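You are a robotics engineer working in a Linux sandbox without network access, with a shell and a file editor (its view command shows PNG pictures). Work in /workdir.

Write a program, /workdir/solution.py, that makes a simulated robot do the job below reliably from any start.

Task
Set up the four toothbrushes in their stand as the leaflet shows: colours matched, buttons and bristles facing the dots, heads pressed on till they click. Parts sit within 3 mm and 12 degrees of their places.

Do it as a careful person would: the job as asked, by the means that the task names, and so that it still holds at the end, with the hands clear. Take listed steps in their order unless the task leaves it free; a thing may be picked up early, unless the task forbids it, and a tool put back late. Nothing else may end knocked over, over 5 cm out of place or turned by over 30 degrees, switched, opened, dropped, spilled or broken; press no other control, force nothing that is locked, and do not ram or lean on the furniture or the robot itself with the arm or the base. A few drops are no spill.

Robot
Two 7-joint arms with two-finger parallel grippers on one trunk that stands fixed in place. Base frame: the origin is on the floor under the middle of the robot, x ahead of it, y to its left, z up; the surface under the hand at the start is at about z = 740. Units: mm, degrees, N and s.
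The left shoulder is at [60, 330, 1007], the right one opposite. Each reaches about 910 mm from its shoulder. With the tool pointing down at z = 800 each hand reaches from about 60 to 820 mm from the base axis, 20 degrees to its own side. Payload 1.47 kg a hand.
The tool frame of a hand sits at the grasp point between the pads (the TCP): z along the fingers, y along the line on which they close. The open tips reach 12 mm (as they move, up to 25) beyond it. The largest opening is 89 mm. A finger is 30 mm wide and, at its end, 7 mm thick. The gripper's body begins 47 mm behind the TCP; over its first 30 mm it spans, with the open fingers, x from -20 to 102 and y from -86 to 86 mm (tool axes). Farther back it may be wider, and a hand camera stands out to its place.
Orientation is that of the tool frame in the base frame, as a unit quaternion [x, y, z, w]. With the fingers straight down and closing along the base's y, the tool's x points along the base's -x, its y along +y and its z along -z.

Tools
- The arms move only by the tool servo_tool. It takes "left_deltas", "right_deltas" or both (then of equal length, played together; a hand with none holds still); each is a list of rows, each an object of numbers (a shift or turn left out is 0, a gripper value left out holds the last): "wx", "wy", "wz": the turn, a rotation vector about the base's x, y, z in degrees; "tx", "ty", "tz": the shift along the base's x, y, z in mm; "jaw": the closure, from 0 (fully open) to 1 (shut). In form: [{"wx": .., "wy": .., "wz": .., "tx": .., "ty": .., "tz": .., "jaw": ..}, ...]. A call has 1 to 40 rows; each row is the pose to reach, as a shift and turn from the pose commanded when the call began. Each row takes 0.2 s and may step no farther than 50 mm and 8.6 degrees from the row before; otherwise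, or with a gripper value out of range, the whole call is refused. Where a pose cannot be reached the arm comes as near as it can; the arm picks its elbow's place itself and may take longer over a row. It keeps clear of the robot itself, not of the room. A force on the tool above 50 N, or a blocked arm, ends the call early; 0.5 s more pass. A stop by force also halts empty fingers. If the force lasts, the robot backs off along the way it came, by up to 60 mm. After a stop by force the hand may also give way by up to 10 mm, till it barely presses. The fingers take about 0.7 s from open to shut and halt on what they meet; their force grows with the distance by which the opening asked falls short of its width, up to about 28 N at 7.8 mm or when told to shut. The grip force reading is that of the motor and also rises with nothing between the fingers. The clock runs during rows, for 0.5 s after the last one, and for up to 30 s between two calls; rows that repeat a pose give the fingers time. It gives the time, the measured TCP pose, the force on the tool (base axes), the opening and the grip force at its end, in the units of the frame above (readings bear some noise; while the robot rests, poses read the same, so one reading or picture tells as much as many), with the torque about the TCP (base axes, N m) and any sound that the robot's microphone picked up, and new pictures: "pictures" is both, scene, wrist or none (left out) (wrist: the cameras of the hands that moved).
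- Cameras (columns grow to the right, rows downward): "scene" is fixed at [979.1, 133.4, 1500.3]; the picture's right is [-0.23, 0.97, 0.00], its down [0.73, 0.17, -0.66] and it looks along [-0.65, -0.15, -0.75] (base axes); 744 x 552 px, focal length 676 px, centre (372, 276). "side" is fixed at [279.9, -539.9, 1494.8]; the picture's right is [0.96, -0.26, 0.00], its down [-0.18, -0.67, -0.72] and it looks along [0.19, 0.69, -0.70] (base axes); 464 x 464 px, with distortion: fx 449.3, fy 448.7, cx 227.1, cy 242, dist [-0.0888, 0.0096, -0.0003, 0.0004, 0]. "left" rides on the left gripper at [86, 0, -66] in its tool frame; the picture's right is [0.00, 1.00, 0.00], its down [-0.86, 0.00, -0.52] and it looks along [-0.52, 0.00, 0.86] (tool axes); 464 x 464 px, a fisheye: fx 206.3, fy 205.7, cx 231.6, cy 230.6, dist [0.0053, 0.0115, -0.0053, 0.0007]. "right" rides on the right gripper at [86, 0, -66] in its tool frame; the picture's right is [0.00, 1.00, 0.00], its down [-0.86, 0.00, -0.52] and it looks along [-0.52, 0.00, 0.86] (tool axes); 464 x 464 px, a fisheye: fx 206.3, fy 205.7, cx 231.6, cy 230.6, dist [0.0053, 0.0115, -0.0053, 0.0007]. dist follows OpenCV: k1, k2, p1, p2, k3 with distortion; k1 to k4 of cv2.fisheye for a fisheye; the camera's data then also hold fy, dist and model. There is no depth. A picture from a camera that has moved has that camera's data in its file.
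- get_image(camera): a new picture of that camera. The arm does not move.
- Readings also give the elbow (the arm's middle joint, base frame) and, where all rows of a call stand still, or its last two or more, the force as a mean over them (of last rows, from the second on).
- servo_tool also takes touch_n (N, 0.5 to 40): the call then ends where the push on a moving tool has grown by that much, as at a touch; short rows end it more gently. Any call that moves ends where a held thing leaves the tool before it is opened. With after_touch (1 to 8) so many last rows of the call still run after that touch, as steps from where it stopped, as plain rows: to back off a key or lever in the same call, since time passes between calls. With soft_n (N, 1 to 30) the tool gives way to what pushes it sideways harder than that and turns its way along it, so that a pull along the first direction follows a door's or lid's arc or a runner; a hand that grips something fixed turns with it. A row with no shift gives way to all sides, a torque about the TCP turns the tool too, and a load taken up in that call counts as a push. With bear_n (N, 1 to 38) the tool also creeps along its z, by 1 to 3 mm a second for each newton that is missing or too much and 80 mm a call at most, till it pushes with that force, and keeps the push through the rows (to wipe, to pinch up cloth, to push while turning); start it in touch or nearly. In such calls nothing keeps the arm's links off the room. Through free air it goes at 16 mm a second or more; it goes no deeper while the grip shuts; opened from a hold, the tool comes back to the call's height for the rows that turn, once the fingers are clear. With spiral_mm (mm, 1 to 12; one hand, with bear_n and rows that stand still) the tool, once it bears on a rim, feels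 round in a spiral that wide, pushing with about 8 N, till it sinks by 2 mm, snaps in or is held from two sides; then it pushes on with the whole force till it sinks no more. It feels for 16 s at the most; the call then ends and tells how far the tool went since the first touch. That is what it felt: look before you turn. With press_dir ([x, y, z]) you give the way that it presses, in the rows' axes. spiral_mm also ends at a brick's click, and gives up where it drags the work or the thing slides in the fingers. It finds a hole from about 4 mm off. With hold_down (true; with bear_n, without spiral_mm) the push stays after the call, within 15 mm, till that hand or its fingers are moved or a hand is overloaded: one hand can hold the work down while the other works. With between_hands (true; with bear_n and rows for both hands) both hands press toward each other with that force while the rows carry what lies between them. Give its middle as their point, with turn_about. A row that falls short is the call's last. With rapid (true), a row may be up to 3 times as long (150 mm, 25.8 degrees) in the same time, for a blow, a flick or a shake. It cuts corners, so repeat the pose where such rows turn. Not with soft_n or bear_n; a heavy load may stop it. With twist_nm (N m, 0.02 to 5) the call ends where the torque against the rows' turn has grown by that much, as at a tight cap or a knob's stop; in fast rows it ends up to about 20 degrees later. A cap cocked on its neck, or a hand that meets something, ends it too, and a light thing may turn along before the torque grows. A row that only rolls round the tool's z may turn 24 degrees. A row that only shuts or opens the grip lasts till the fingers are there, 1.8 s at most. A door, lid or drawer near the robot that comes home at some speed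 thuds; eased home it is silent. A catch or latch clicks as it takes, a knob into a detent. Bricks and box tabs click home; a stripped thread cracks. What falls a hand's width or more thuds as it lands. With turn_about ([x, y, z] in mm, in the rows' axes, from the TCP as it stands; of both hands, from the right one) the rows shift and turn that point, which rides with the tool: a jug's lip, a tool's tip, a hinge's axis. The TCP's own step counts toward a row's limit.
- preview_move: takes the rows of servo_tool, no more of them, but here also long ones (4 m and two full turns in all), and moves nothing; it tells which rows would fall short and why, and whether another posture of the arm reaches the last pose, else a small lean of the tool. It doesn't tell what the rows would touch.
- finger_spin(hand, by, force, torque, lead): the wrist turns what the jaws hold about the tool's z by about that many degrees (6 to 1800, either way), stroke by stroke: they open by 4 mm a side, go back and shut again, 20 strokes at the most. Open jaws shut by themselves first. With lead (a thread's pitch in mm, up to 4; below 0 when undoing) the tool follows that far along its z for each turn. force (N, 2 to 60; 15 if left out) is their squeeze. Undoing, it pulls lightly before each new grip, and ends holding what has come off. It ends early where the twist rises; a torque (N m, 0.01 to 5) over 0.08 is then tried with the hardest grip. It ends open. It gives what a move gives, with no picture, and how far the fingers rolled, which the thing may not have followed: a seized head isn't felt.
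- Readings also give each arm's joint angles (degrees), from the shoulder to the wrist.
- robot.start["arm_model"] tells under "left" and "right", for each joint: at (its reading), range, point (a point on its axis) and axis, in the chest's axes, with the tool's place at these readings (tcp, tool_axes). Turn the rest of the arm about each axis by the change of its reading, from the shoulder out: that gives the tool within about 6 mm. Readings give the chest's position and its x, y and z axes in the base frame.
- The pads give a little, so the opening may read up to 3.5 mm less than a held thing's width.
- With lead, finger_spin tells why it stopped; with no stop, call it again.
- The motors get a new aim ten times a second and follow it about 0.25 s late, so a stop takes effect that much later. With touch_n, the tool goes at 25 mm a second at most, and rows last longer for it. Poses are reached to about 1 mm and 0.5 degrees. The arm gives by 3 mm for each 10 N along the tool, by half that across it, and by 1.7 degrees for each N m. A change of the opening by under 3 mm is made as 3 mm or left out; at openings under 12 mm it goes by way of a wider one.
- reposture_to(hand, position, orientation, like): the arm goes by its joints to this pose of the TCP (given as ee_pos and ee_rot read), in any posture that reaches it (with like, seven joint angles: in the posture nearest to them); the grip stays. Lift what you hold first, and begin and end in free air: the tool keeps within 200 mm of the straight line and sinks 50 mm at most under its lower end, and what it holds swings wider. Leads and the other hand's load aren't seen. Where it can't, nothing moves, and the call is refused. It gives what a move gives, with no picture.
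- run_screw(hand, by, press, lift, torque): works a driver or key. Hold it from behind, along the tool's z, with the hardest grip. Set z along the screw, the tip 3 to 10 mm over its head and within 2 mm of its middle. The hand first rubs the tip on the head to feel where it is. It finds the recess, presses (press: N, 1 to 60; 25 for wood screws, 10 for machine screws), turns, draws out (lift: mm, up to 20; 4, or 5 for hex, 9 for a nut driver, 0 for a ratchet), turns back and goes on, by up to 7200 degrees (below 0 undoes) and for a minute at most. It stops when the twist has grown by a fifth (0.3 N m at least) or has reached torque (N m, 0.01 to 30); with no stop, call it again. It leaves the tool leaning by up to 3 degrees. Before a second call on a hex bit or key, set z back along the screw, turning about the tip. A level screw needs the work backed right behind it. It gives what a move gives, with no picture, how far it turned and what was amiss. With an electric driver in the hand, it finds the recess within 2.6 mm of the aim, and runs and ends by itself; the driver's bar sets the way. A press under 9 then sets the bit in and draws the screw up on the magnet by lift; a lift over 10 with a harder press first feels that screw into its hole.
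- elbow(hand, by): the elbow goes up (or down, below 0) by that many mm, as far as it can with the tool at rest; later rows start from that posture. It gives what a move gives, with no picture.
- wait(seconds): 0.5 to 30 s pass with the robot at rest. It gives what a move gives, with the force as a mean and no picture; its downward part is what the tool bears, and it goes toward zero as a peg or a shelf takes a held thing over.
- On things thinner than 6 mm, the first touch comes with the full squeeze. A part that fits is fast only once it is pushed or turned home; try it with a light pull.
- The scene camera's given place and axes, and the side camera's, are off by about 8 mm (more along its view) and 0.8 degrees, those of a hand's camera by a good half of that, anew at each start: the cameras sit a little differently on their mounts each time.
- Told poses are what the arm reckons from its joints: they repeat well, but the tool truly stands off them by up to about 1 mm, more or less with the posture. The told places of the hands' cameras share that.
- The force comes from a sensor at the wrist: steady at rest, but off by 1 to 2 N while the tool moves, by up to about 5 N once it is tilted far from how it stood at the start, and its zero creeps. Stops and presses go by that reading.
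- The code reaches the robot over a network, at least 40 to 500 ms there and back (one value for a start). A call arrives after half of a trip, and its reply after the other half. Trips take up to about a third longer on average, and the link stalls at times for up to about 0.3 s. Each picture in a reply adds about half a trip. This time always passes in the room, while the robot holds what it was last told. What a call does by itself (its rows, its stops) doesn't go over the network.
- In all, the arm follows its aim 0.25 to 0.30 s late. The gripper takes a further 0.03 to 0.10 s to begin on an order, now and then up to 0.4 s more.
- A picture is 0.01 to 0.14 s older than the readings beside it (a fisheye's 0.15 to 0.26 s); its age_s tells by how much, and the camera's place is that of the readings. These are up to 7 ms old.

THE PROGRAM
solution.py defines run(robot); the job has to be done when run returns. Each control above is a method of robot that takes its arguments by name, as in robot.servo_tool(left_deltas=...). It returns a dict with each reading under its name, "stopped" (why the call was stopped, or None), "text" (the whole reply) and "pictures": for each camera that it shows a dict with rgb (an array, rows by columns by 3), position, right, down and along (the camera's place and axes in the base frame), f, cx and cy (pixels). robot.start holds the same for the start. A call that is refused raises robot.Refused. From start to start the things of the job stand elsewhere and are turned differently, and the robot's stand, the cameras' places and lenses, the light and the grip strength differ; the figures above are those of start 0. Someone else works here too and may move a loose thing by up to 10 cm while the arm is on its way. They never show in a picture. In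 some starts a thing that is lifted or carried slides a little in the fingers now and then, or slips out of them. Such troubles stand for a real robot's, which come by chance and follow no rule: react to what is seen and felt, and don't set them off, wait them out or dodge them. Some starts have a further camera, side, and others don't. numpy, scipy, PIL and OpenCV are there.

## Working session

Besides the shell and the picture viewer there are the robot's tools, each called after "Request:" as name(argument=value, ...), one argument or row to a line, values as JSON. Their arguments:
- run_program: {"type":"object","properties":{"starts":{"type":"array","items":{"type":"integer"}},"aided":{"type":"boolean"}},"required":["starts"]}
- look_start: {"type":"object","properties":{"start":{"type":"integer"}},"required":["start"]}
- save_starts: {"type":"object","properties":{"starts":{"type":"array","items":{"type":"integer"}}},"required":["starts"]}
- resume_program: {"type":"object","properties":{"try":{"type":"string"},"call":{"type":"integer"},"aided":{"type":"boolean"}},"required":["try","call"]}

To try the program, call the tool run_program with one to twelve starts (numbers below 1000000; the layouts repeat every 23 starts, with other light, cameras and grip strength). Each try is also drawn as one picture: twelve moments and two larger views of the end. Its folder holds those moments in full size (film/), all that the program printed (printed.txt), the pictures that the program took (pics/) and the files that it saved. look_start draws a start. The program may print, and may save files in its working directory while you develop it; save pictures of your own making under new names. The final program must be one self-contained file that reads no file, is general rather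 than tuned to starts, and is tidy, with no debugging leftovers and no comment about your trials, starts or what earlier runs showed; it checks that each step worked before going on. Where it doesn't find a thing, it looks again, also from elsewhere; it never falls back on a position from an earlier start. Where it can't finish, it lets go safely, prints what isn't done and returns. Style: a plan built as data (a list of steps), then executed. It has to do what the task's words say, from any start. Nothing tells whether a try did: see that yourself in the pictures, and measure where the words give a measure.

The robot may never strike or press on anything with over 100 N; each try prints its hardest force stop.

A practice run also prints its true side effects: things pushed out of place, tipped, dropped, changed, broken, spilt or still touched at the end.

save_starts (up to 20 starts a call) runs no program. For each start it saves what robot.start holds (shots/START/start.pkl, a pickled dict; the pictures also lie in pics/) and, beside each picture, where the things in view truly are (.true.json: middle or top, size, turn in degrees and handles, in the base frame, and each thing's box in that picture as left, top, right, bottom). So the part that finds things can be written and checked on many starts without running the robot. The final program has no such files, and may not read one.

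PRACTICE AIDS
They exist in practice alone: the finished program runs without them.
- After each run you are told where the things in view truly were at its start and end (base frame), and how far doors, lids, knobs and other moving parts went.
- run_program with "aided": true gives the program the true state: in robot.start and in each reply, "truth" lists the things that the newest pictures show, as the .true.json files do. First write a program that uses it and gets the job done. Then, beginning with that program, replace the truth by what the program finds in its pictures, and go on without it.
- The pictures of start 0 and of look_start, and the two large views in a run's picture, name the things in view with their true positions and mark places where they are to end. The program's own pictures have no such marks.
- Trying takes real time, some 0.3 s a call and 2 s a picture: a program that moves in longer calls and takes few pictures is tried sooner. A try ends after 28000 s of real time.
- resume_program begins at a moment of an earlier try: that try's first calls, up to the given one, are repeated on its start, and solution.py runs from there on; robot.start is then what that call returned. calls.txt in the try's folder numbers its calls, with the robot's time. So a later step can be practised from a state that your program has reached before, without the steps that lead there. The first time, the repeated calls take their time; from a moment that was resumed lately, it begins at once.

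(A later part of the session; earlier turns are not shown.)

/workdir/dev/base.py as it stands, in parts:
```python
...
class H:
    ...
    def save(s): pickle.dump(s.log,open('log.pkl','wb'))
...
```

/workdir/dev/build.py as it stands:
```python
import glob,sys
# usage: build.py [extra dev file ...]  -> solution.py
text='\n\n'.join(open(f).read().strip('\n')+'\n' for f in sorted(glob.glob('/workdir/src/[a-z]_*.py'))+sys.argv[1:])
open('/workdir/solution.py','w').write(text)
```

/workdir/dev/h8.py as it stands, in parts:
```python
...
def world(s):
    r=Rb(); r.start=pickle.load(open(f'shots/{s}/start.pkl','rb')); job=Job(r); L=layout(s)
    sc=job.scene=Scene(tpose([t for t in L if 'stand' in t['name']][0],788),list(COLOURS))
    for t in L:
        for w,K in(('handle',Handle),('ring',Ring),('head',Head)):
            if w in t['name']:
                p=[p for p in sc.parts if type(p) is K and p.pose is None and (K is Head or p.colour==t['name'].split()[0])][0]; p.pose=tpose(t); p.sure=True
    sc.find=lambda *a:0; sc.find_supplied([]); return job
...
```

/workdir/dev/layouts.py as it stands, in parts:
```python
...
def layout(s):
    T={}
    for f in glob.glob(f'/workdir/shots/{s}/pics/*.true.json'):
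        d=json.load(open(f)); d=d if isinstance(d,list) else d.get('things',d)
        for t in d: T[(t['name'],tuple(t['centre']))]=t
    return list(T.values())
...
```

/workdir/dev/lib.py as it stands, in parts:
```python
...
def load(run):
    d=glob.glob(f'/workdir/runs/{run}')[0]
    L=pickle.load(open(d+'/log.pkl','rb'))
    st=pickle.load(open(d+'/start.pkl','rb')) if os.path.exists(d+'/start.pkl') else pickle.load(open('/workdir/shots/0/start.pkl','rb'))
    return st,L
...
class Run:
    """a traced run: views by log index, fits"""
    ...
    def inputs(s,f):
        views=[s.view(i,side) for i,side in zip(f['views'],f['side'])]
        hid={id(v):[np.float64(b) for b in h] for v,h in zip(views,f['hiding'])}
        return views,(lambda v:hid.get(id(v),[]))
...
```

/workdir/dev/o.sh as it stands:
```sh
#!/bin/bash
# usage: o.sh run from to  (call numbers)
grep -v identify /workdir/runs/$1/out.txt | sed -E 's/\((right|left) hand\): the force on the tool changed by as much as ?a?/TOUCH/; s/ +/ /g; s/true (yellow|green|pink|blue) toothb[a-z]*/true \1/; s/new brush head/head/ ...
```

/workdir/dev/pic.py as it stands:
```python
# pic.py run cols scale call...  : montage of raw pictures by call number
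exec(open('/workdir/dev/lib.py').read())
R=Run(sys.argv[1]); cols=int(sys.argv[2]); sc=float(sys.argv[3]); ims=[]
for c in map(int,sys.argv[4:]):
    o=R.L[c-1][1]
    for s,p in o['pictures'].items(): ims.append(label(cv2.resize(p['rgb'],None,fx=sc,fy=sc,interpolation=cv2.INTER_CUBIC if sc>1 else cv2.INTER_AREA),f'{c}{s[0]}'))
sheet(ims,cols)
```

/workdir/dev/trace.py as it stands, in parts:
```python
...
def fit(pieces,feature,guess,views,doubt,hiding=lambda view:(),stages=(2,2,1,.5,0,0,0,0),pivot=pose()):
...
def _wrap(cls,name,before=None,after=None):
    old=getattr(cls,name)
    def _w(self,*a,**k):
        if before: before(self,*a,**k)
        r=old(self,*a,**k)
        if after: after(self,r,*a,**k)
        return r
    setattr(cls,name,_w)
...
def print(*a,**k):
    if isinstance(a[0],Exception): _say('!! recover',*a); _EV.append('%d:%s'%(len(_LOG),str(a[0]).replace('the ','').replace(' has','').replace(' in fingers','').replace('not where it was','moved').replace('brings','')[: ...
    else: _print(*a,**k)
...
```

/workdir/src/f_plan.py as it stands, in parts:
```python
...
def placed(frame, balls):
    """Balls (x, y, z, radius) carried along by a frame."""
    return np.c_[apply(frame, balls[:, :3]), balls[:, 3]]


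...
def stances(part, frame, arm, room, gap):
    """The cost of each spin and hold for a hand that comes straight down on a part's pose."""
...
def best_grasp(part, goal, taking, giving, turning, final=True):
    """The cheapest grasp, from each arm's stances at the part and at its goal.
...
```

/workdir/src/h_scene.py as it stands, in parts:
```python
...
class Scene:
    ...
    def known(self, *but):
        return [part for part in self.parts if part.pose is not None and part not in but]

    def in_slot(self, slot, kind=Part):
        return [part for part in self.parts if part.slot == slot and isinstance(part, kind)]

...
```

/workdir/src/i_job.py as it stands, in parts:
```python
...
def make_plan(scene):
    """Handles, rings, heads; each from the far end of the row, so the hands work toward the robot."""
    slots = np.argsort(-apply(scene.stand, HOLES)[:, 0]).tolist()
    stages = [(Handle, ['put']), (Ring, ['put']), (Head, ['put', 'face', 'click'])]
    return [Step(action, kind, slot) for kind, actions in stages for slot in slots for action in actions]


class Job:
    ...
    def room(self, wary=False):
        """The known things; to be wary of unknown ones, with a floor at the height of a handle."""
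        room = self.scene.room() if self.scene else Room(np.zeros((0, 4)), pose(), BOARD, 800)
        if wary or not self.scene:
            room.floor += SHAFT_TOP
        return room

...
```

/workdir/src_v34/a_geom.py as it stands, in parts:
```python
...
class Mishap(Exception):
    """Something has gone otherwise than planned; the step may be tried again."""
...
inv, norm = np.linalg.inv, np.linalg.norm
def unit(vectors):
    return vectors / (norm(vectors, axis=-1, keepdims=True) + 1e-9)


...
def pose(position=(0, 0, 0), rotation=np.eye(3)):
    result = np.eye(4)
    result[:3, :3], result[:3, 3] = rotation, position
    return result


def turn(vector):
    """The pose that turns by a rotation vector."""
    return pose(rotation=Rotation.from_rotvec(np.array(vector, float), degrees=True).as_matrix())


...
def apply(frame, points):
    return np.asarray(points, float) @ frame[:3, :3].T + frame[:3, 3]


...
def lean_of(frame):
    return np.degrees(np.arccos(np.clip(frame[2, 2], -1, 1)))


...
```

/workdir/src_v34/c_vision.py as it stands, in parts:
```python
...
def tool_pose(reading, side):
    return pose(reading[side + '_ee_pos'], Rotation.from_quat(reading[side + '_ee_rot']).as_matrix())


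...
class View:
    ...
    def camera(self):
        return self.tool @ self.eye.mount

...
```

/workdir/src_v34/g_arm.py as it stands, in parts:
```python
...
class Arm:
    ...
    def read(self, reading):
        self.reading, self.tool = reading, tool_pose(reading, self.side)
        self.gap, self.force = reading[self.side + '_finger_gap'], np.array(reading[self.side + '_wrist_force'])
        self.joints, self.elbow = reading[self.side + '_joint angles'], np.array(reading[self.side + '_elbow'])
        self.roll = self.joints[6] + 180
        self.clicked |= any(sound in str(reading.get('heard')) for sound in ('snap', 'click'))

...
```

```bash
cd /workdir && cat > dev/anchor.py <<'E'
# replay pick + in-hand fits of heads/rings with the height anchored
exec(open('/workdir/dev/lib.py').read())
KIND=sys.argv[1]; NAME=dict(He='HEAD',Ri='RING')[KIND]; K=dict(He=Head,Ri=Ring)[KIND]; out=[]
for d in sys.argv[3:]:
    try: R=Run(os.path.basename(d))
    except Exception: continue
    board=[f for f in R.fits if f['who']=='measure_stand'][0]['fit'][0][2,3]-36
    for kind,n,call,seat,grip,side in R.D['taps']:
        if kind!=KIND: continue
        F=[f for f in R.fits if f['name']==NAME and f['call']<=call]
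        hand=[f for f in F if f['who'] in('measure_grip','<genexpr>')][-2:]
        if len(hand)<2 or hand[0]['call']==hand[1]['call']: continue
        pick=[f for f in F if f['who']=='measure' and f['call']<hand[0]['call']][-1]
        if len(pick['views'])!=2 or lean_of(pick['fit'][0])>1 or abs(pick['fit'][0][2,3]-board-K.perch)>5: continue
        i=call; sunk=None
        while 'feel_in' in R.L[i][0] or 'press' in R.L[i][0]:
            T=tool_pose(R.L[i][1],side)
            if (T@grip-seat)[2,3]<K.rim-5 and sunk is None: sunk=T
            i+=1
        if sunk is None: continue
        pv,ph=R.inputs(pick); hv,_=R.inputs(hand[1]); part=K(pick['colour'])
        s3=(hv[0].camera-hv[0].tool@grip)[:3,3]; sight=unit(s3*(1,1,0)); B=np.array([sight,np.cross(Z,sight),Z])
        row=[n,*(B@(sunk@grip-seat)[:3,3])[:2]]
        for dz in (.7,.35,0):
            g=pick['guess'].copy(); e=pv[-1].camera[:3,3]-g[:3,3]; g[:3,3]+=e*(board+K.perch-g[2,3])/e[2]
            doubt=np.array(pick['doubt']); doubt[2]=dz
            p=fit(part.pieces,part.feature,g,pv,doubt,ph,pick['stages'],pick['pivot']).pose
            delta=inv(pick['fit'][0])@p; delta[:3,3]=delta[:3,3]
            T0=inv(hv[0].tool)@hand[1]['guess']; T1=T0@delta; T1[1,3]=T0[1,3]
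            h=fit(part.pieces,part.feature,hv[0].tool@T1,hv,hand[1]['doubt'],stages=hand[1]['stages'],pivot=hand[1]['pivot']).pose
            row+=[*(B@(sunk@inv(hv[0].tool)@h-seat)[:3,3])[:2]]
        out.append(row+[pick['fit'][0][2,3]-board-K.perch])
np.save(sys.argv[2],out)
E
A=$(ls -d runs/02[1-5]_* | awk 'NR%2==0'); B=$(ls -d runs/02[1-5]_* | awk 'NR%2==1'); (timeout 550 python3 dev/anchor.py He /tmp/a.npy $A & timeout 550 python3 dev/anchor.py He /tmp/b.npy $B; wait); python3 - <<'E'
import numpy as np
np.set_printoptions(precision=2,suppress=True,linewidth=200)
D=np.vstack([np.load('/tmp/a.npy'),np.load('/tmp/b.npy')]); print(len(D)); print('mean',D.mean(0)); print('std',D.std(0)); print(D[(D[:,0]>1)|(D[:,-1]<-1.7)])
E
```

```text
106
mean [ 1.24 -0.03 -0.09  0.1  -0.09  0.18 -0.09  0.26 -0.09 -0.44]
std [1.17 0.62 0.59 0.66 0.59 0.73 0.59 0.84 0.59 0.72]
[[ 1.    0.59 -0.36  1.25 -0.36  1.62 -0.33  2.12 -0.34 -2.16]
 [ 2.   -0.17 -0.23  0.61 -0.2   0.77 -0.19  0.86 -0.2  -1.06]
 [ 1.    0.22  0.92  0.62  1.    0.94  0.97  1.09  1.04 -2.34]
 [ 1.   -0.18  0.09 -0.17  0.06  0.15  0.09  0.35  0.09 -1.76]
 [ 1.   -0.3   0.23  0.05  0.23  0.24  0.23  1.03  0.25 -1.82]
 [ 1.   -0.11 -0.4   0.36 -0.28  0.54 -0.25  1.31 -0.24 -1.78]
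 [ 1.    0.26 -0.1   0.32 -0.12  0.77 -0.21  1.   -0.28 -2.05]
 [11.    0.78 -1.5   0.81 -1.49  0.92 -1.51  1.03 -1.58 -0.73]
 [ 2.   -0.61  0.26 -0.21  0.28  0.03  0.28  0.36  0.29 -0.98]
 [ 2.   -0.71 -0.42 -0.52 -0.41 -0.55 -0.41 -0.54 -0.41 -0.13]
 [ 1.    0.62 -0.12  0.87 -0.14  1.33 -0.18  1.46 -0.22 -1.82]
 [ 2.   -1.74  0.37 -1.14  0.39 -0.92  0.38 -0.98  0.43 -0.67]
 [ 2.    0.46  0.11  0.32  0.12  0.81  0.08  0.99  0.05 -0.9 ]
 [ 4.   -0.21 -0.34 -0.19 -0.34 -0.16 -0.34 -0.18 -0.34  0.04]
 [ 2.   -0.51  0.21 -0.19  0.23  0.02  0.27  0.09  0.28 -0.7 ]
 [ 7.   -0.88 -0.06 -0.46 -0.02 -0.02 -0.01  0.61  0.05 -1.9 ]]
```

```bash
cd /workdir && cat > dev/twist.py <<'E'
exec(open('dev/h8.py').read().split("if __name__")[0])
from collections import Counter
C=Counter()
for s in range(23):
    job=world(s); sc=job.scene; out=''
    for st in make_plan(sc):
        if st.action=='put':
            p=[p for p in sc.parts if type(p) is st.kind and p.slot is None and (st.kind is Head or p.colour==sc.colours[st.slot])][0]; p.pose=sc.seat(p,st.slot); p.slot=st.slot
    for slot in (0,1,2):
        head=sc.in_slot(slot,Head)[0]
        for askew in (10,-15,40,-80,130,180):
            head.pose=pose(Z*7)@sc.seat(head,slot)@turn(Z*askew); room=sc.room(*sc.in_slot(slot)); r='X'
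            for k,L in enumerate((62,31,15)):
                twist=-np.clip(askew,-L,L)
                ends=[{arm:stances(head,head.pose@turn(Z*spin),arm,room,head.gap) for arm in job.arms} for spin in (0,twist+13*np.sign(twist))]
                if np.isfinite(best_grasp(head,head.pose,*ends,np.inf).cost): r=str(k); break
            C[askew,r]+=1
        head.pose=sc.seat(head,slot)
print(sorted(C.items()))
E
timeout 560 python3 dev/twist.py
```

```text
[((-80, '0'), 67), ((-80, '2'), 2), ((-15, '0'), 69), ((10, '0'), 69), ((40, '0'), 65), ((40, '2'), 4), ((130, '0'), 67), ((130, '2'), 2), ((180, '0'), 69)]
```

```bash
cd /workdir && cat > dev/moved.py <<'E'
import random as _random
_MV=dict(rng=None,n=0,l=0)
def _rng(s):
    if _MV['rng'] is None: _MV['rng']=_random.Random(int(abs(s.scene.stand[0,3])*1000)); r=_MV['rng']; _MV.update(takes={r.randint(1,4),r.randint(6,9),r.randint(11,13)},lines={r.randint(1,3),r.randint(6,12)})
    return _MV['rng']
def _vec(r,a,b): return apply(turn(Z*r.uniform(0,360)),X*r.uniform(a,b))
def _mvp(s,p,slot):
    r=_rng(s); _MV['n']+=1
    if _MV['n'] in _MV['takes']:
        room=s.scene.room(p)
        for _ in range(200):
            F=pose(_vec(r,25,95))@p.pose; b=placed(F,p.balls)
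            if (norm(b[:,None,:2]-room.balls[:,:2],axis=-1)-b[:,3:]-room.balls[:,3]).min()>25 and F[0,3]<s.scene.far-90:
                print(Mishap(f'MOVED {p} {norm((F-p.pose)[:3,3]):.0f}')); p.pose=F; break
def _mvs(s,p,slot):
    r=_rng(s); _MV['l']+=1; sc=s.scene
    if _MV['l'] in _MV['lines']:
        v=_vec(r,25,80); v[0]=-abs(v[0]); N=pose(v)@sc.stand@turn(Z*r.uniform(-15,15)); print(Mishap(f'MOVED stand {norm(v):.0f}'))
        for q in sc.known():
            if q.slot is not None: q.pose=N@inv(sc.stand)@q.pose
        sc.stand=N
_wrap(Job,'take',_mvp); _wrap(Job,'line_up',_mvs)
E
python3 dev/build.py dev/trace.py dev/moved.py
```

```text
(no output)
```

Request:
run_program(
  starts=[84,85,86,87],
  aided=true,
)

```text
start 84: the program ran to its end; ended at 700 s after 189 calls; force stops 1, the hardest at 61 N; side effects: brush pink ring is still touched; picture: runs/026_start84/film.png
truly, at the start (base frame, mm): toothbrush stand middle [614.0, -65.0, 770.0], turned 91.0 degrees; blue toothbrush handle middle [515.0, 86.0, 818.0], turned -66.0 degrees; blue marker ring middle [652.0, -263.0, 764.0], turned -91.0 degrees; pink toothbrush handle middle [672.0, 167.0, 818.0], turned -121.0 degrees; pink marker ring middle [587.0, -261.0, 764.0], turned -91.0 degrees; green toothbrush handle middle [606.0, 113.0, 818.0], turned -91.0 degrees; green marker ring middle [654.0, -203.0, 764.0], turned -91.0 degrees; yellow toothbrush handle middle [542.0, 170.0, 818.0], turned -41.0 degrees; yellow marker ring middle [589.0, -201.0, 764.0], turned -91.0 degrees; new brush head middle [500.0, -29.0, 789.0], turned -91.0 degrees; new brush head middle [499.0, -95.0, 789.0], turned -56.0 degrees; new brush head middle [498.0, -158.0,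 789.0], turned -116.0 degrees; new brush head middle [496.0, -225.0, 789.0], turned -76.0 degrees; grey work board middle [582.0, -51.0, 753.0], turned -91.0 degrees
truly, at the end (base frame, mm): toothbrush stand middle [612.0, -66.0, 770.0], turned 92.0 degrees; blue toothbrush handle middle [609.0, -144.0, 828.0], turned 83.0 degrees; blue marker ring middle [661.0, -115.0, 756.0], turned -173.0 degrees; pink toothbrush handle middle [607.0, -92.0, 828.0], turned 92.0 degrees; pink marker ring middle [401.0, -430.0, 1038.0], turned 65.0 degrees; green toothbrush handle middle [605.0, -40.0, 828.0], turned 93.0 degrees; green marker ring middle [654.0, -203.0, 764.0], turned -91.0 degrees; yellow toothbrush handle middle [604.0, 12.0, 828.0], turned 93.0 degrees; yellow marker ring middle [589.0, -201.0, 764.0], turned -91.0 degrees; new brush head middle [500.0, -29.0, 789.0], turned -91.0 degrees; new brush head middle [499.0, -95.0, 789.0], turned -56.0 degrees; new brush head middle [498.0, -158.0, 789.0], turned -116.0 degrees; new brush head middle [496.0, -225.0, 789.0], turned -76.0 degrees
not done: put ring blue
not done: put ring pink
not done: put ring green
not done: put ring yellow
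not done: put head blue
not done: face head blue
not done: click head blue
not done: put head pink
not done: face head pink
not done: click head pink
not done: put head green
not done: face head green
not done: click head green
not done: put head yellow
not done: face head yellow
not done: click head yellow
49:MOVED stand 28; find_; 54:seat of green handle is moved; 62:MOVED yellow handle 83; 64:yellow handle is moved; searc; 91:MOVED stand 61; find_; 97:stand is not to be seen; find_; 103:stand is not to be seen; find_; 109:stand is not to be seen; find_; 115:stand is not to be seen; find_; 121:stand is not to be seen; find_; 127:stand is not to be seen; find_; 133:stand is not to be seen; put_a; find_; 150:stand is not to be seen; find_; 156:stand is not to be seen; find_; 162:stand is not to be seen; find_; 168:stand is not to be seen; find_; 174:stand is not to be seen; find_; 180:stand is not to be seen; find_; 186:stand is not to be seen; put_a; 187:right arm did not get through
taps 1111
yaws b-9 p0 g1 y1

start 85: the program ran to its end; ended at 578 s after 143 calls; force stops 1, the hardest at 53 N; side effects: brush yellow ring is still touched; picture: runs/026_start85/film.png
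truly, at the start (base frame, mm): toothbrush stand middle [523.0, -23.0, 770.0], turned 85.0 degrees; blue toothbrush handle middle [450.0, 114.0, 818.0], turned -63.0 degrees; blue marker ring middle [607.0, -226.0, 764.0], turned -88.0 degrees; pink toothbrush handle middle [602.0, 204.0, 818.0], turned -118.0 degrees; pink marker ring middle [542.0, -228.0, 764.0], turned -88.0 degrees; green toothbrush handle middle [539.0, 147.0, 818.0], turned -88.0 degrees; green marker ring middle [605.0, -166.0, 764.0], turned -88.0 degrees; yellow toothbrush handle middle [472.0, 199.0, 818.0], turned -38.0 degrees; yellow marker ring middle [540.0, -168.0, 764.0], turned -88.0 degrees; new brush head middle [442.0, -2.0, 789.0], turned -88.0 degrees; new brush head middle [445.0, -68.0, 789.0], turned -53.0 degrees; new brush head middle [447.0, -131.0, 789.0], turned -113.0 degrees; new brush head middle [449.0, -197.0, 789.0], turned -73.0 degrees; grey work board middle [525.0, -19.0, 753.0], turned -88.0 degrees
truly, at the end (base frame, mm): toothbrush stand middle [523.0, -23.0, 770.0], turned 85.0 degrees; blue toothbrush handle middle [510.0, -100.0, 828.0], turned 84.0 degrees; blue marker ring middle [607.0, -226.0, 764.0], turned -88.0 degrees; pink toothbrush handle middle [514.0, -48.0, 828.0], turned 85.0 degrees; pink marker ring middle [542.0, -228.0, 764.0], turned -88.0 degrees; green toothbrush handle middle [519.0, 4.0, 828.0], turned 85.0 degrees; green marker ring middle [605.0, -166.0, 764.0], turned -88.0 degrees; yellow toothbrush handle middle [523.0, 55.0, 828.0], turned 86.0 degrees; yellow marker ring middle [399.0, -430.0, 1037.0], turned 69.0 degrees; new brush head middle [442.0, -2.0, 789.0], turned -88.0 degrees; new brush head middle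 [445.0, -68.0, 789.0], turned -53.0 degrees; new brush head middle [447.0, -131.0, 789.0], turned -113.0 degrees; new brush head middle [449.0, -197.0, 789.0], turned -73.0 degrees; boat funnel middle [545.0, 535.0, 762.0], turned -90.0 degrees; funnel crown middle [465.0, 611.0, 746.0], turned -90.0 degrees; boat funnel middle [545.0, 590.0, 762.0], turned -90.0 degrees
not done: put ring yellow
not done: put ring green
not done: put ring pink
not done: put ring blue
not done: put head yellow
not done: face head yellow
not done: click head yellow
not done: put head green
not done: face head green
not done: click head green
not done: put head pink
not done: face head pink
not done: click head pink
not done: put head blue
not done: face head blue
not done: click head blue
15:MOVED yellow handle 35; 16:yellow handle is moved; searc; 65:MOVED stand 43; find_; 69:seat of pink handle is moved; 98:MOVED stand 54; find_; 105:stand is not to be seen; find_; 111:stand is not to be seen; find_; 117:stand is not to be seen; find_; 123:stand is not to be seen; find_; 129:stand is not to be seen; find_; 135:stand is not to be seen; find_; 141:stand is not to be seen; put_a; 142:right arm did not get through
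taps 1111
yaws b-1 p0 g0 y1

start 86: the program ran to its end; ended at 770 s after 299 calls; force stops 1, the hardest at 50 N; side effects: none; picture: runs/026_start86/film.png
truly, at the start (base frame, mm): toothbrush stand middle [593.0, 30.0, 770.0], turned -88.0 degrees; blue toothbrush handle middle [473.0, 150.0, 818.0], turned -63.0 degrees; blue marker ring middle [631.0, -189.0, 764.0], turned -88.0 degrees; pink toothbrush handle middle [625.0, 241.0, 818.0], turned -118.0 degrees; pink marker ring middle [566.0, -191.0, 764.0], turned -88.0 degrees; green toothbrush handle middle [562.0, 184.0, 818.0], turned -88.0 degrees; green marker ring middle [629.0, -129.0, 764.0], turned -88.0 degrees; yellow toothbrush handle middle [495.0, 236.0, 818.0], turned -38.0 degrees; yellow marker ring middle [564.0, -131.0, 764.0], turned -88.0 degrees; new brush head middle [465.0, 35.0, 789.0], turned -88.0 degrees; new brush head middle [468.0, -31.0, 789.0], turned -53.0 degrees; new brush head middle [471.0, -94.0, 789.0], turned -113.0 degrees; new brush head middle [473.0, -160.0, 789.0], turned -73.0 degrees; grey work board middle [548.0, 18.0, 753.0], turned -88.0 degrees
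truly, at the end (base frame, mm): toothbrush stand middle [593.0, 30.0, 770.0], turned -88.0 degrees; blue toothbrush handle middle [596.0, 108.0, 828.0], turned -89.0 degrees; blue marker ring middle [596.0, 108.0, 870.0], turned 28.0 degrees; pink toothbrush handle middle [598.0, 56.0, 828.0], turned -90.0 degrees; pink marker ring middle [598.0, 56.0, 870.0], turned 39.0 degrees; green toothbrush handle middle [600.0, 4.0, 828.0], turned -89.0 degrees; green marker ring middle [600.0, 4.0, 870.0], turned 26.0 degrees; yellow toothbrush handle middle [602.0, -48.0, 828.0], turned -86.0 degrees; yellow marker ring middle [602.0, -48.0, 870.0], turned 57.0 degrees; new brush head middle [600.0, -48.0, 911.0], turned -86.0 degrees; new brush head middle [598.0, 4.0, 911.0], turned -91.0 degrees; new brush head middle [594.0, 108.0, 911.0], turned -89.0 degrees; new brush head middle [596.0, 56.0, 911.0], turned -88.0 degrees; boat funnel middle [545.0, 635.0, 762.0], turned -90.0 degrees; boat funnel middle [545.0, 690.0, 762.0], turned -90.0 degrees; funnel crown middle [465.0, 711.0, 746.0], turned -90.0 degrees
35:MOVED stand 76; find_; 38:seat of green handle is moved; 61:MOVED blue handle 45; 62:blue handle is moved; searc; 88:MOVED stand 39; find_; 91:seat of yellow ring is moved; 98:MOVED green ring 26; 99:green ring is moved; searc; 144:MOVED teal head 66; 145:teal head is moved; searc
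taps 111111111111
yaws b-1 p-2 g-1 y2 n2 n-3 n-1 n0

start 87: the program ran to its end; ended at 1878 s after 567 calls; force stops 0; side effects: none; picture: runs/026_start87/film.png
truly, at the start (base frame, mm): toothbrush stand middle [553.0, 53.0, 770.0], turned 146.0 degrees; blue toothbrush handle middle [443.0, 239.0, 818.0], turned -68.0 degrees; blue marker ring middle [569.0, -113.0, 764.0], turned -93.0 degrees; pink toothbrush handle middle [603.0, 316.0, 818.0], turned -123.0 degrees; pink marker ring middle [504.0, -110.0, 764.0], turned -93.0 degrees; green toothbrush handle middle [535.0, 264.0, 818.0], turned -93.0 degrees; green marker ring middle [573.0, -53.0, 764.0], turned -93.0 degrees; yellow toothbrush handle middle [473.0, 323.0, 818.0], turned -43.0 degrees; yellow marker ring middle [508.0, -50.0, 764.0], turned -93.0 degrees; new brush head middle [425.0, 125.0, 789.0], turned -93.0 degrees; new brush head middle [422.0, 59.0, 789.0], turned -58.0 degrees; new brush head middle [418.0, -4.0, 789.0], turned -118.0 degrees; new brush head middle [414.0, -70.0, 789.0], turned -78.0 degrees; grey work board middle [506.0, 101.0, 753.0], turned -93.0 degrees; boat funnel middle [495.0, 635.0, 762.0], turned -90.0 degrees
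truly, at the end (base frame, mm): toothbrush stand middle [553.0, 53.0, 770.0], turned 146.0 degrees; blue toothbrush handle middle [616.0, 5.0, 828.0], turned 144.0 degrees; blue marker ring middle [615.0, 5.0, 870.0], turned -110.0 degrees; pink toothbrush handle middle [572.0, 34.0, 828.0], turned 148.0 degrees; pink marker ring middle [572.0, 34.0, 870.0], turned -91.0 degrees; green toothbrush handle middle [529.0, 62.0, 828.0], turned 144.0 degrees; green marker ring middle [529.0, 62.0, 870.0], turned -37.0 degrees; yellow toothbrush handle middle [485.0, 91.0, 828.0], turned 146.0 degrees; yellow marker ring middle [485.0, 91.0, 870.0], turned -127.0 degrees; new brush head middle [425.0, 125.0, 789.0], turned -93.0 degrees; new brush head middle [422.0, 59.0, 789.0], turned -58.0 degrees; new brush head middle [594.0, 106.0, 789.0], turned 134.0 degrees; new brush head middle [617.0, 7.0, 911.0], turned 145.0 degrees
not done: put head pink
not done: face head pink
not done: click head pink
not done: put head green
not done: face head green
not done: click head green
not done: put head yellow
not done: face head yellow
not done: click head yellow
14:MOVED blue handle 26; 15:blue handle is moved; searc; 47:MOVED stand 53; find_; 50:seat of pink handle is moved; 97:MOVED pink ring 84; 98:pink ring is moved; searc; 180:MOVED teal head 44; 183:teal head is moved; searc; 197:MOVED stand 67; find_; 202:stand is not to be seen; find_; 207:stand is not to be seen; find_; 212:stand is not to be seen; find_; 217:stand is not to be seen; find_; 222:stand is not to be seen; find_; 227:stand is not to be seen; put_a; find_; 246:stand is not to be seen; find_; 252:stand is not to be seen; find_; 258:stand is not to be seen; find_; 264:stand is not to be seen; find_; 270:stand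 is not to be seen; find_; 276:stand is not to be seen; find_; 282:stand is not to be seen; put_a; find_; 298:stand is not to be seen; find_; 304:stand is not to be seen; find_; 310:stand is not to be seen; find_; 316:stand is not to be seen; find_; 322:stand is not to be 
taps 111111111
yaws b-2 p2 g-2 y0 n-1
```

```bash
cd /workdir && bash dev/o.sh 026_start85 99 105 | cut -c1-150; bash dev/o.sh 026_start85 141 143 | cut -c1-150;  bash dev/o.sh 026_start84 94 97 | cut -c1-150; bash dev/o.sh 026_start87 199 202 | cut -c1-150; python3 dev/pic.py 026_start85 3 .8 103 104 105
```

```text
99 r t378 travel/line_up [466.0 83.6 951.0 7.8 1.4 100.2] F[0.1 0.1 0.2] g18.0/28 held [465.4 86.8 924.5]
 <genexpr> RING [465.3 87.5 924.3] yaw10 lean0.2 d[-0.7 -0.0 -0.2][0.0 -0.0 0.0] m0.86 s0.86 true yellow marker [465 88] yaw150 tilt0 z[925 933]
100 r t379 line_up/give [465.9 83.4 970.1 7.8 1.4 100.2] F[0.2 0.2 0.2] g18.0/28 held [465.2 87.3 943.4]
!! find_stand
101 r t384 travel/look_at [439.0 41.4 980.7 3.2 0.7 -107.5] F[0.0 0.6 0.1] g18.0/28 held [438.6 42.6 953.8]
102 r t389 travel/look_at [421.5 10.9 987.2 -0.1 0.3 -1.3] F[0.1 0.1 0.1] g18.0/28 held [421.6 10.8 960.2]
 measure_stand STAND_TOP [481.2 9.9 787.5] yaw7 lean0.0 d[0.2 -0.1 0.1][0.0 0.0 -0.1] m0.24 s0.24 true stand [523 -23] yaw-5 tilt0 z[752 788]
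103 r t392 travel/look_at [443.1 120.5 987.2 0.1 0.2 -1.3] F[0.2 0.1 0.2] g18.0/28 held [443.3 120.6 960.2]
 measure_stand STAND_TOP [481.1 9.4 787.4] yaw7 lean0.0 d[0.0 -0.6 -0.0][0.0 0.0 0.1] m-0.03 s0.22 true stand [523 -23] yaw-5 tilt0 z[752 788]
 measure_stand STAND_TOP [527.7 -24.2 787.9] yaw-31 lean0.0 d[1.7 0.2 0.5][0.0 0.0 1.1] m0.21 s0.36 true stand [523 -23] yaw-5 tilt0 z[752 788]
104 r t395 travel/look_at [443.1 120.4 987.4 0.1 0.1 -1.3] F[0.3 0.0 0.1] g18.0/28 held [443.3 120.5 960.4]
105 r t399 travel/look_at [421.1 11.1 987.4 -0.0 -0.2 -90.6] F[0.1 0.4 0.2] g18.0/28 held [421.2 10.8 960.4]
 measure_stand STAND_TOP [479.8 9.4 787.3] yaw8 lean0.0 d[-1.2 -0.5 -0.1][0.0 0.0 1.1] m-0.10 s0.22 true stand [523 -23] yaw-5 tilt0 z[752 788]
 measure_stand STAND_TOP [515.4 -18.0 787.5] yaw-22 lean0.0 d[0.3 -2.5 0.1][0.0 0.0 2.0] m0.20 s0.37 true stand [523 -23] yaw-5 tilt0 z[752 788]
!! recover the stand is not to be seen
141 r t563 travel/look_at [421.5 11.0 987.2 0.2 -0.0 -91.0] F[0.1 0.0 0.1] g18.0/29 held [421.6 10.8 960.4]
 measure_stand STAND_TOP [480.1 8.8 787.4] yaw8 lean0.0 d[-1.0 -1.1 0.0][0.0 0.0 1.4] m-0.10 s0.22 true stand [523 -23] yaw-5 tilt0 z[752 788]
 measure_stand STAND_TOP [496.7 -17.3 787.6] yaw-1 lean0.0 d[5.1 0.2 0.2][0.0 0.0 0.6] m0.34 s0.60 true stand [523 -23] yaw-5 tilt0 z[752 788]
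!! recover the stand is not to be seen
!! put_aside
142 r t573 travel/set_down [633.7 -3.5 910.6 32.0 1.6 -80.0] F[0.4 -0.5 2.5] g18.0/28 (right hand): the force on the tool passed its limit at 53 held 
!! recover the right arm did not get through
143 r t578 travel/use [398.6 -429.0 1059.8 0.2 -0.3 -69.9] F[0.1 0.0 0.1] g18.0/28 held [398.9 -429.1 1033.0]
94 r t332 travel/look_at [513.7 -67.8 982.4 0.3 -0.1 -111.8] F[0.3 0.0 0.1] g18.0/28 held [513.5 -68.2 956.2]
95 r t336 travel/look_at [496.4 -33.6 987.3 0.0 0.3 -10.0] F[0.2 0.1 0.1] g18.0/28 held [496.8 -33.7 961.1]
 measure_stand STAND_TOP [556.3 -43.7 787.6] yaw-7 lean0.0 d[0.6 0.1 0.0][0.0 0.0 0.3] m0.00 s0.17 true stand [614 -65] yaw1 tilt0 z[752 788]
96 r t339 travel/look_at [535.0 71.2 987.2 -0.2 0.2 -9.9] F[0.2 0.1 0.1] g18.0/28 held [535.4 71.0 961.0]
 measure_stand STAND_TOP [554.6 -45.1 787.7] yaw-8 lean0.0 d[-1.0 -1.5 0.1][0.0 0.0 -0.4] m0.00 s0.18 true stand [614 -65] yaw1 tilt0 z[752 788]
 measure_stand STAND_TOP [612.3 -65.2 787.2] yaw-4 lean0.0 d[1.1 0.4 -0.4][0.0 0.0 2.2] m0.18 s0.49 true stand [614 -65] yaw1 tilt0 z[752 788]
97 r t344 travel/look_at [497.0 -34.2 987.2 0.2 -0.0 -99.9] F[0.2 0.2 0.3] g17.2/28 held [496.9 -34.7 961.0]
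 measure_stand STAND_TOP [554.2 -46.3 787.7] yaw-7 lean0.0 d[-1.2 -2.7 0.2][0.0 0.0 -0.0] m0.00 s0.21 true stand [614 -65] yaw1 tilt0 z[752 788]
 measure_stand STAND_TOP [613.3 -64.6 788.0] yaw1 lean0.0 d[-1.3 1.9 0.4][0.0 0.0 -0.7] m0.33 s0.66 true stand [614 -65] yaw1 tilt0 z[752 788]
!! recover the stand is not to be seen
199 l t566 line_up/give [496.1 30.2 976.2 3.6 -7.3 26.4] F[-0.3 0.4 -0.8] g13.6/28 held [499.2 31.6 943.0]
!! find_stand
200 l t568 travel/look_at [426.5 47.3 988.1 -0.1 -0.0 7.2] F[0.1 0.5 -0.7] g13.6/28 held [425.3 47.0 954.8]
 measure_stand STAND_TOP [487.4 59.1 788.4] yaw43 lean0.0 d[4.2 3.9 0.3][0.0 0.0 0.2] m0.06 s0.31 true stand [553 53] yaw56 tilt0 z[752 788]
201 l t571 travel/look_at [460.2 -59.7 987.5 -0.1 -0.0 7.2] F[0.2 0.5 -0.7] g13.6/28 held [459.0 -60.0 954.2]
 measure_stand STAND_TOP [485.5 58.3 788.3] yaw44 lean0.0 d[2.3 4.6 0.3][0.0 0.0 0.6] m0.00 s0.37 true stand [553 53] yaw56 tilt0 z[752 788]
202 l t576 travel/look_at [426.5 47.0 988.0 -0.2 -0.0 96.8] F[-0.5 0.5 -0.2] g13.6/28 held [426.8 45.7 954.7]
 measure_stand STAND_TOP [488.1 54.6 788.1] yaw44 lean0.0 d[1.6 0.1 0.1][0.0 0.0 0.9] m-0.19 s0.30 true stand [553 53] yaw56 tilt0 z[752 788]
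 measure_stand STAND_TOP [538.9 26.6 788.2] yaw58 lean0.0 d[4.4 2.0 0.2][0.0 0.0 -0.0] m0.13 s0.40 true stand [553 53] yaw56 tilt0 z[752 788]
!! recover the stand is not to be seen
```

View /workdir/v/a.png

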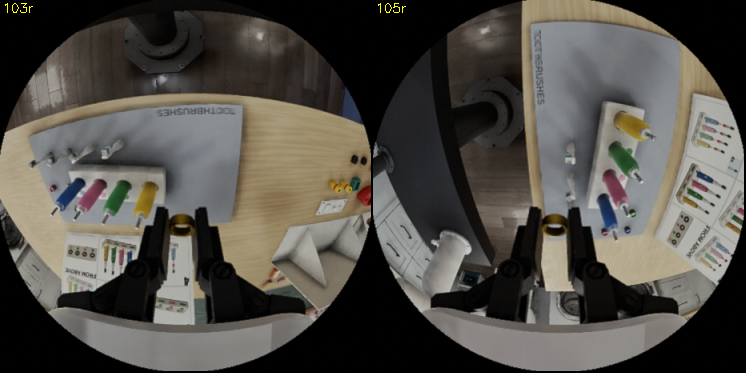

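```bash
cd /workdir && tail -4 runs/026_start85/calls.txt | cut -c1-300; ls runs/026_start85/film | tr '\n' ' '; python3 - <<'E'
exec(open('dev/lib.py').read())
for r,c in(('026_start85',141),('026_start84',186)):
    R=Run(r); o=R.L[c][1]; print(o['text'][:420]); print(o['right_joint angles'],o['right_elbow'])
sys.path.insert(0,'dev'); from layouts import layout
for s in (16,15): print([(t['name'],t['centre'],t['size'],t['yaw']) for t in layout(s) if 'leaf' in t['name']])
E
bash dev/o.sh 026_start84 133 146 | cut -c1-150 | grep -v STAND
```

```text
140 557.9 s servo_tool
141 563.3 s servo_tool
142 573.3 s servo_tool
143 577.5 s servo_tool
00_0s.png 01_23s.png 02_60s.png 03_102s.png 04_150s.png 05_181s.png 06_236s.png 07_278s.png 08_347s.png 09_414s.png 10_516s.png 11_578s.png t: 573.3
left_ee_pos: [399.5, 430.5, 1060.6]
left_ee_rot: [-0.573, 0.82, 0.0, 0.0]
left_wrist_force: [-0.4, 0.0, -0.2]
left_moment: [-0.01, -0.08, 0.01]
left_finger_gap: 50.0
left_gripper_force: 0.1
left_joint angles: [2.4, -25.4, -15.1, 125.1, -6.5, 79.6, -120.2]
left_elbow: [-19.2, 346.9, 1292.8]
right_ee_pos: [633.7, -3.5, 910.6]
right_ee_rot: [0.618, 0.736, 0.202, -0.188]
right_wrist_force: [0.4, -0.5, 2.5]
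right
[5.8, 34.4, 20.1, 87.6, 24.6, 51.3, -92.5] [263.0, -290.9, 1220.9]
t: 692.7
left_ee_pos: [399.7, 430.4, 1060.1]
left_ee_rot: [-0.574, 0.819, -0.003, -0.001]
left_wrist_force: [0.3, -0.6, 0.1]
left_moment: [0.08, 0.04, 0.01]
left_finger_gap: 32.8
left_gripper_force: 0.2
left_joint angles: [2.2, -25.4, -15.1, 125.2, -6.2, 79.4, -120.3]
left_elbow: [-19.0, 347.0, 1292.9]
right_ee_pos: [639.4, -138.8, 905.0]
right_ee_rot: [0.897, -0.442, 0.015, -0.014]
right_wrist_force: [-2.2, -0.5, 2.
[54.6, 37.7, -48.3, 88.3, 30.3, 65.1, 52.9] [212.0, -184.2, 1217.8]
[]
[]
133 r t493 travel/look_at [496.4 -34.1 987.8 0.3 0.2 -99.7] F[0.2 0.0 0.1] g17.2/28 held [495.9 -36.4 962.1]
!! recover the stand is not to be seen
!! put_aside
134 r t503 travel/set_down [665.7 -115.9 812.0 0.1 -0.4 98.4] F[0.0 -0.7 7.4] g17.2/28 held [665.5 -113.4 786.3]
135 r t504 set_down/put_aside [665.9 -115.9 811.7 -0.1 -0.3 98.5] F[1.0 0.1 0.9] g17.2/28 TOUCH held [665.7 -113.5 786.0]
136 r t505 let_go/set_down [664.3 -115.2 812.5 -0.1 -0.2 98.4] F[1.2 0.7 2.4] g27.2/0 
137 r t507 let_go/set_down [664.3 -115.6 870.3 -0.1 -0.5 98.5] F[0.3 0.1 0.1] g27.2/0 
== take pink ring slot 1
 grasp right cost 1 tilt 0 at [0 0 1] final
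138 r t509 travel/close_on [664.3 -115.1 869.8 -0.1 -0.3 98.5] F[0.1 -0.1 0.3] g27.2/0 
139 r t512 travel/close_on [586.2 -261.2 844.2 0.0 0.1 131.7] F[0.2 0.1 0.2] g35.2/0 
 measure RING [587.2 -261.9 760.0] yaw12 lean0.0 d[0.4 -1.2 -0.5][0.0 0.0 0.0] m0.87 s0.90 true pink [587 -261] yaw179 tilt0 z[760 768]
 measure RING [587.3 -262.0 760.0] yaw12 lean0.0 d[0.0 -0.1 -0.0][0.0 0.0 0.0] m0.87 s0.90 true pink [587 -261] yaw179 tilt0 z[760 768]
140 r t513 close_on/take [586.8 -261.7 835.4 0.1 0.2 131.8] F[0.0 0.3 0.3] g35.2/0 
141 r t516 close_on/take [586.9 -262.5 785.8 0.0 0.1 131.8] F[0.2 0.1 0.1] g35.2/0 
 measure RING [587.3 -261.9 760.0] yaw12 lean0.0 d[0.0 0.1 0.1][0.0 0.0 0.0] m0.89 s0.89 true pink [587 -261] yaw179 tilt0 z[760 768]
142 r t517 close_on/take [587.9 -262.0 786.1 0.0 0.1 131.8] F[0.2 0.0 0.1] g35.2/0 
143 r t518 close_on/take [588.0 -262.0 786.1 0.0 0.1 131.8] F[0.4 0.0 0.1] g17.6/28 
144 r t520 take [587.6 -261.5 823.9 -0.1 0.2 131.7] F[0.0 0.1 -0.4] g17.6/28 held [587.2 -261.2 797.8]
145 r t523 travel/line_up [546.7 -69.9 950.5 0.0 0.3 112.7] F[-0.1 0.3 0.1] g17.6/28 held [546.4 -69.4 924.4]
 <genexpr> RING [546.2 -69.0 924.5] yaw-7 lean0.2 d[-0.4 0.0 0.0][-0.0 0.0 0.0] m0.85 s0.87 true pink [546 -69] yaw138 tilt0 z[925 933]
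146 r t525 line_up/give [547.1 -70.1 970.4 -0.1 0.3 112.7] F[0.0 0.1 -0.1] g17.6/28 held [546.6 -69.3 944.4]
!! find_stand
```

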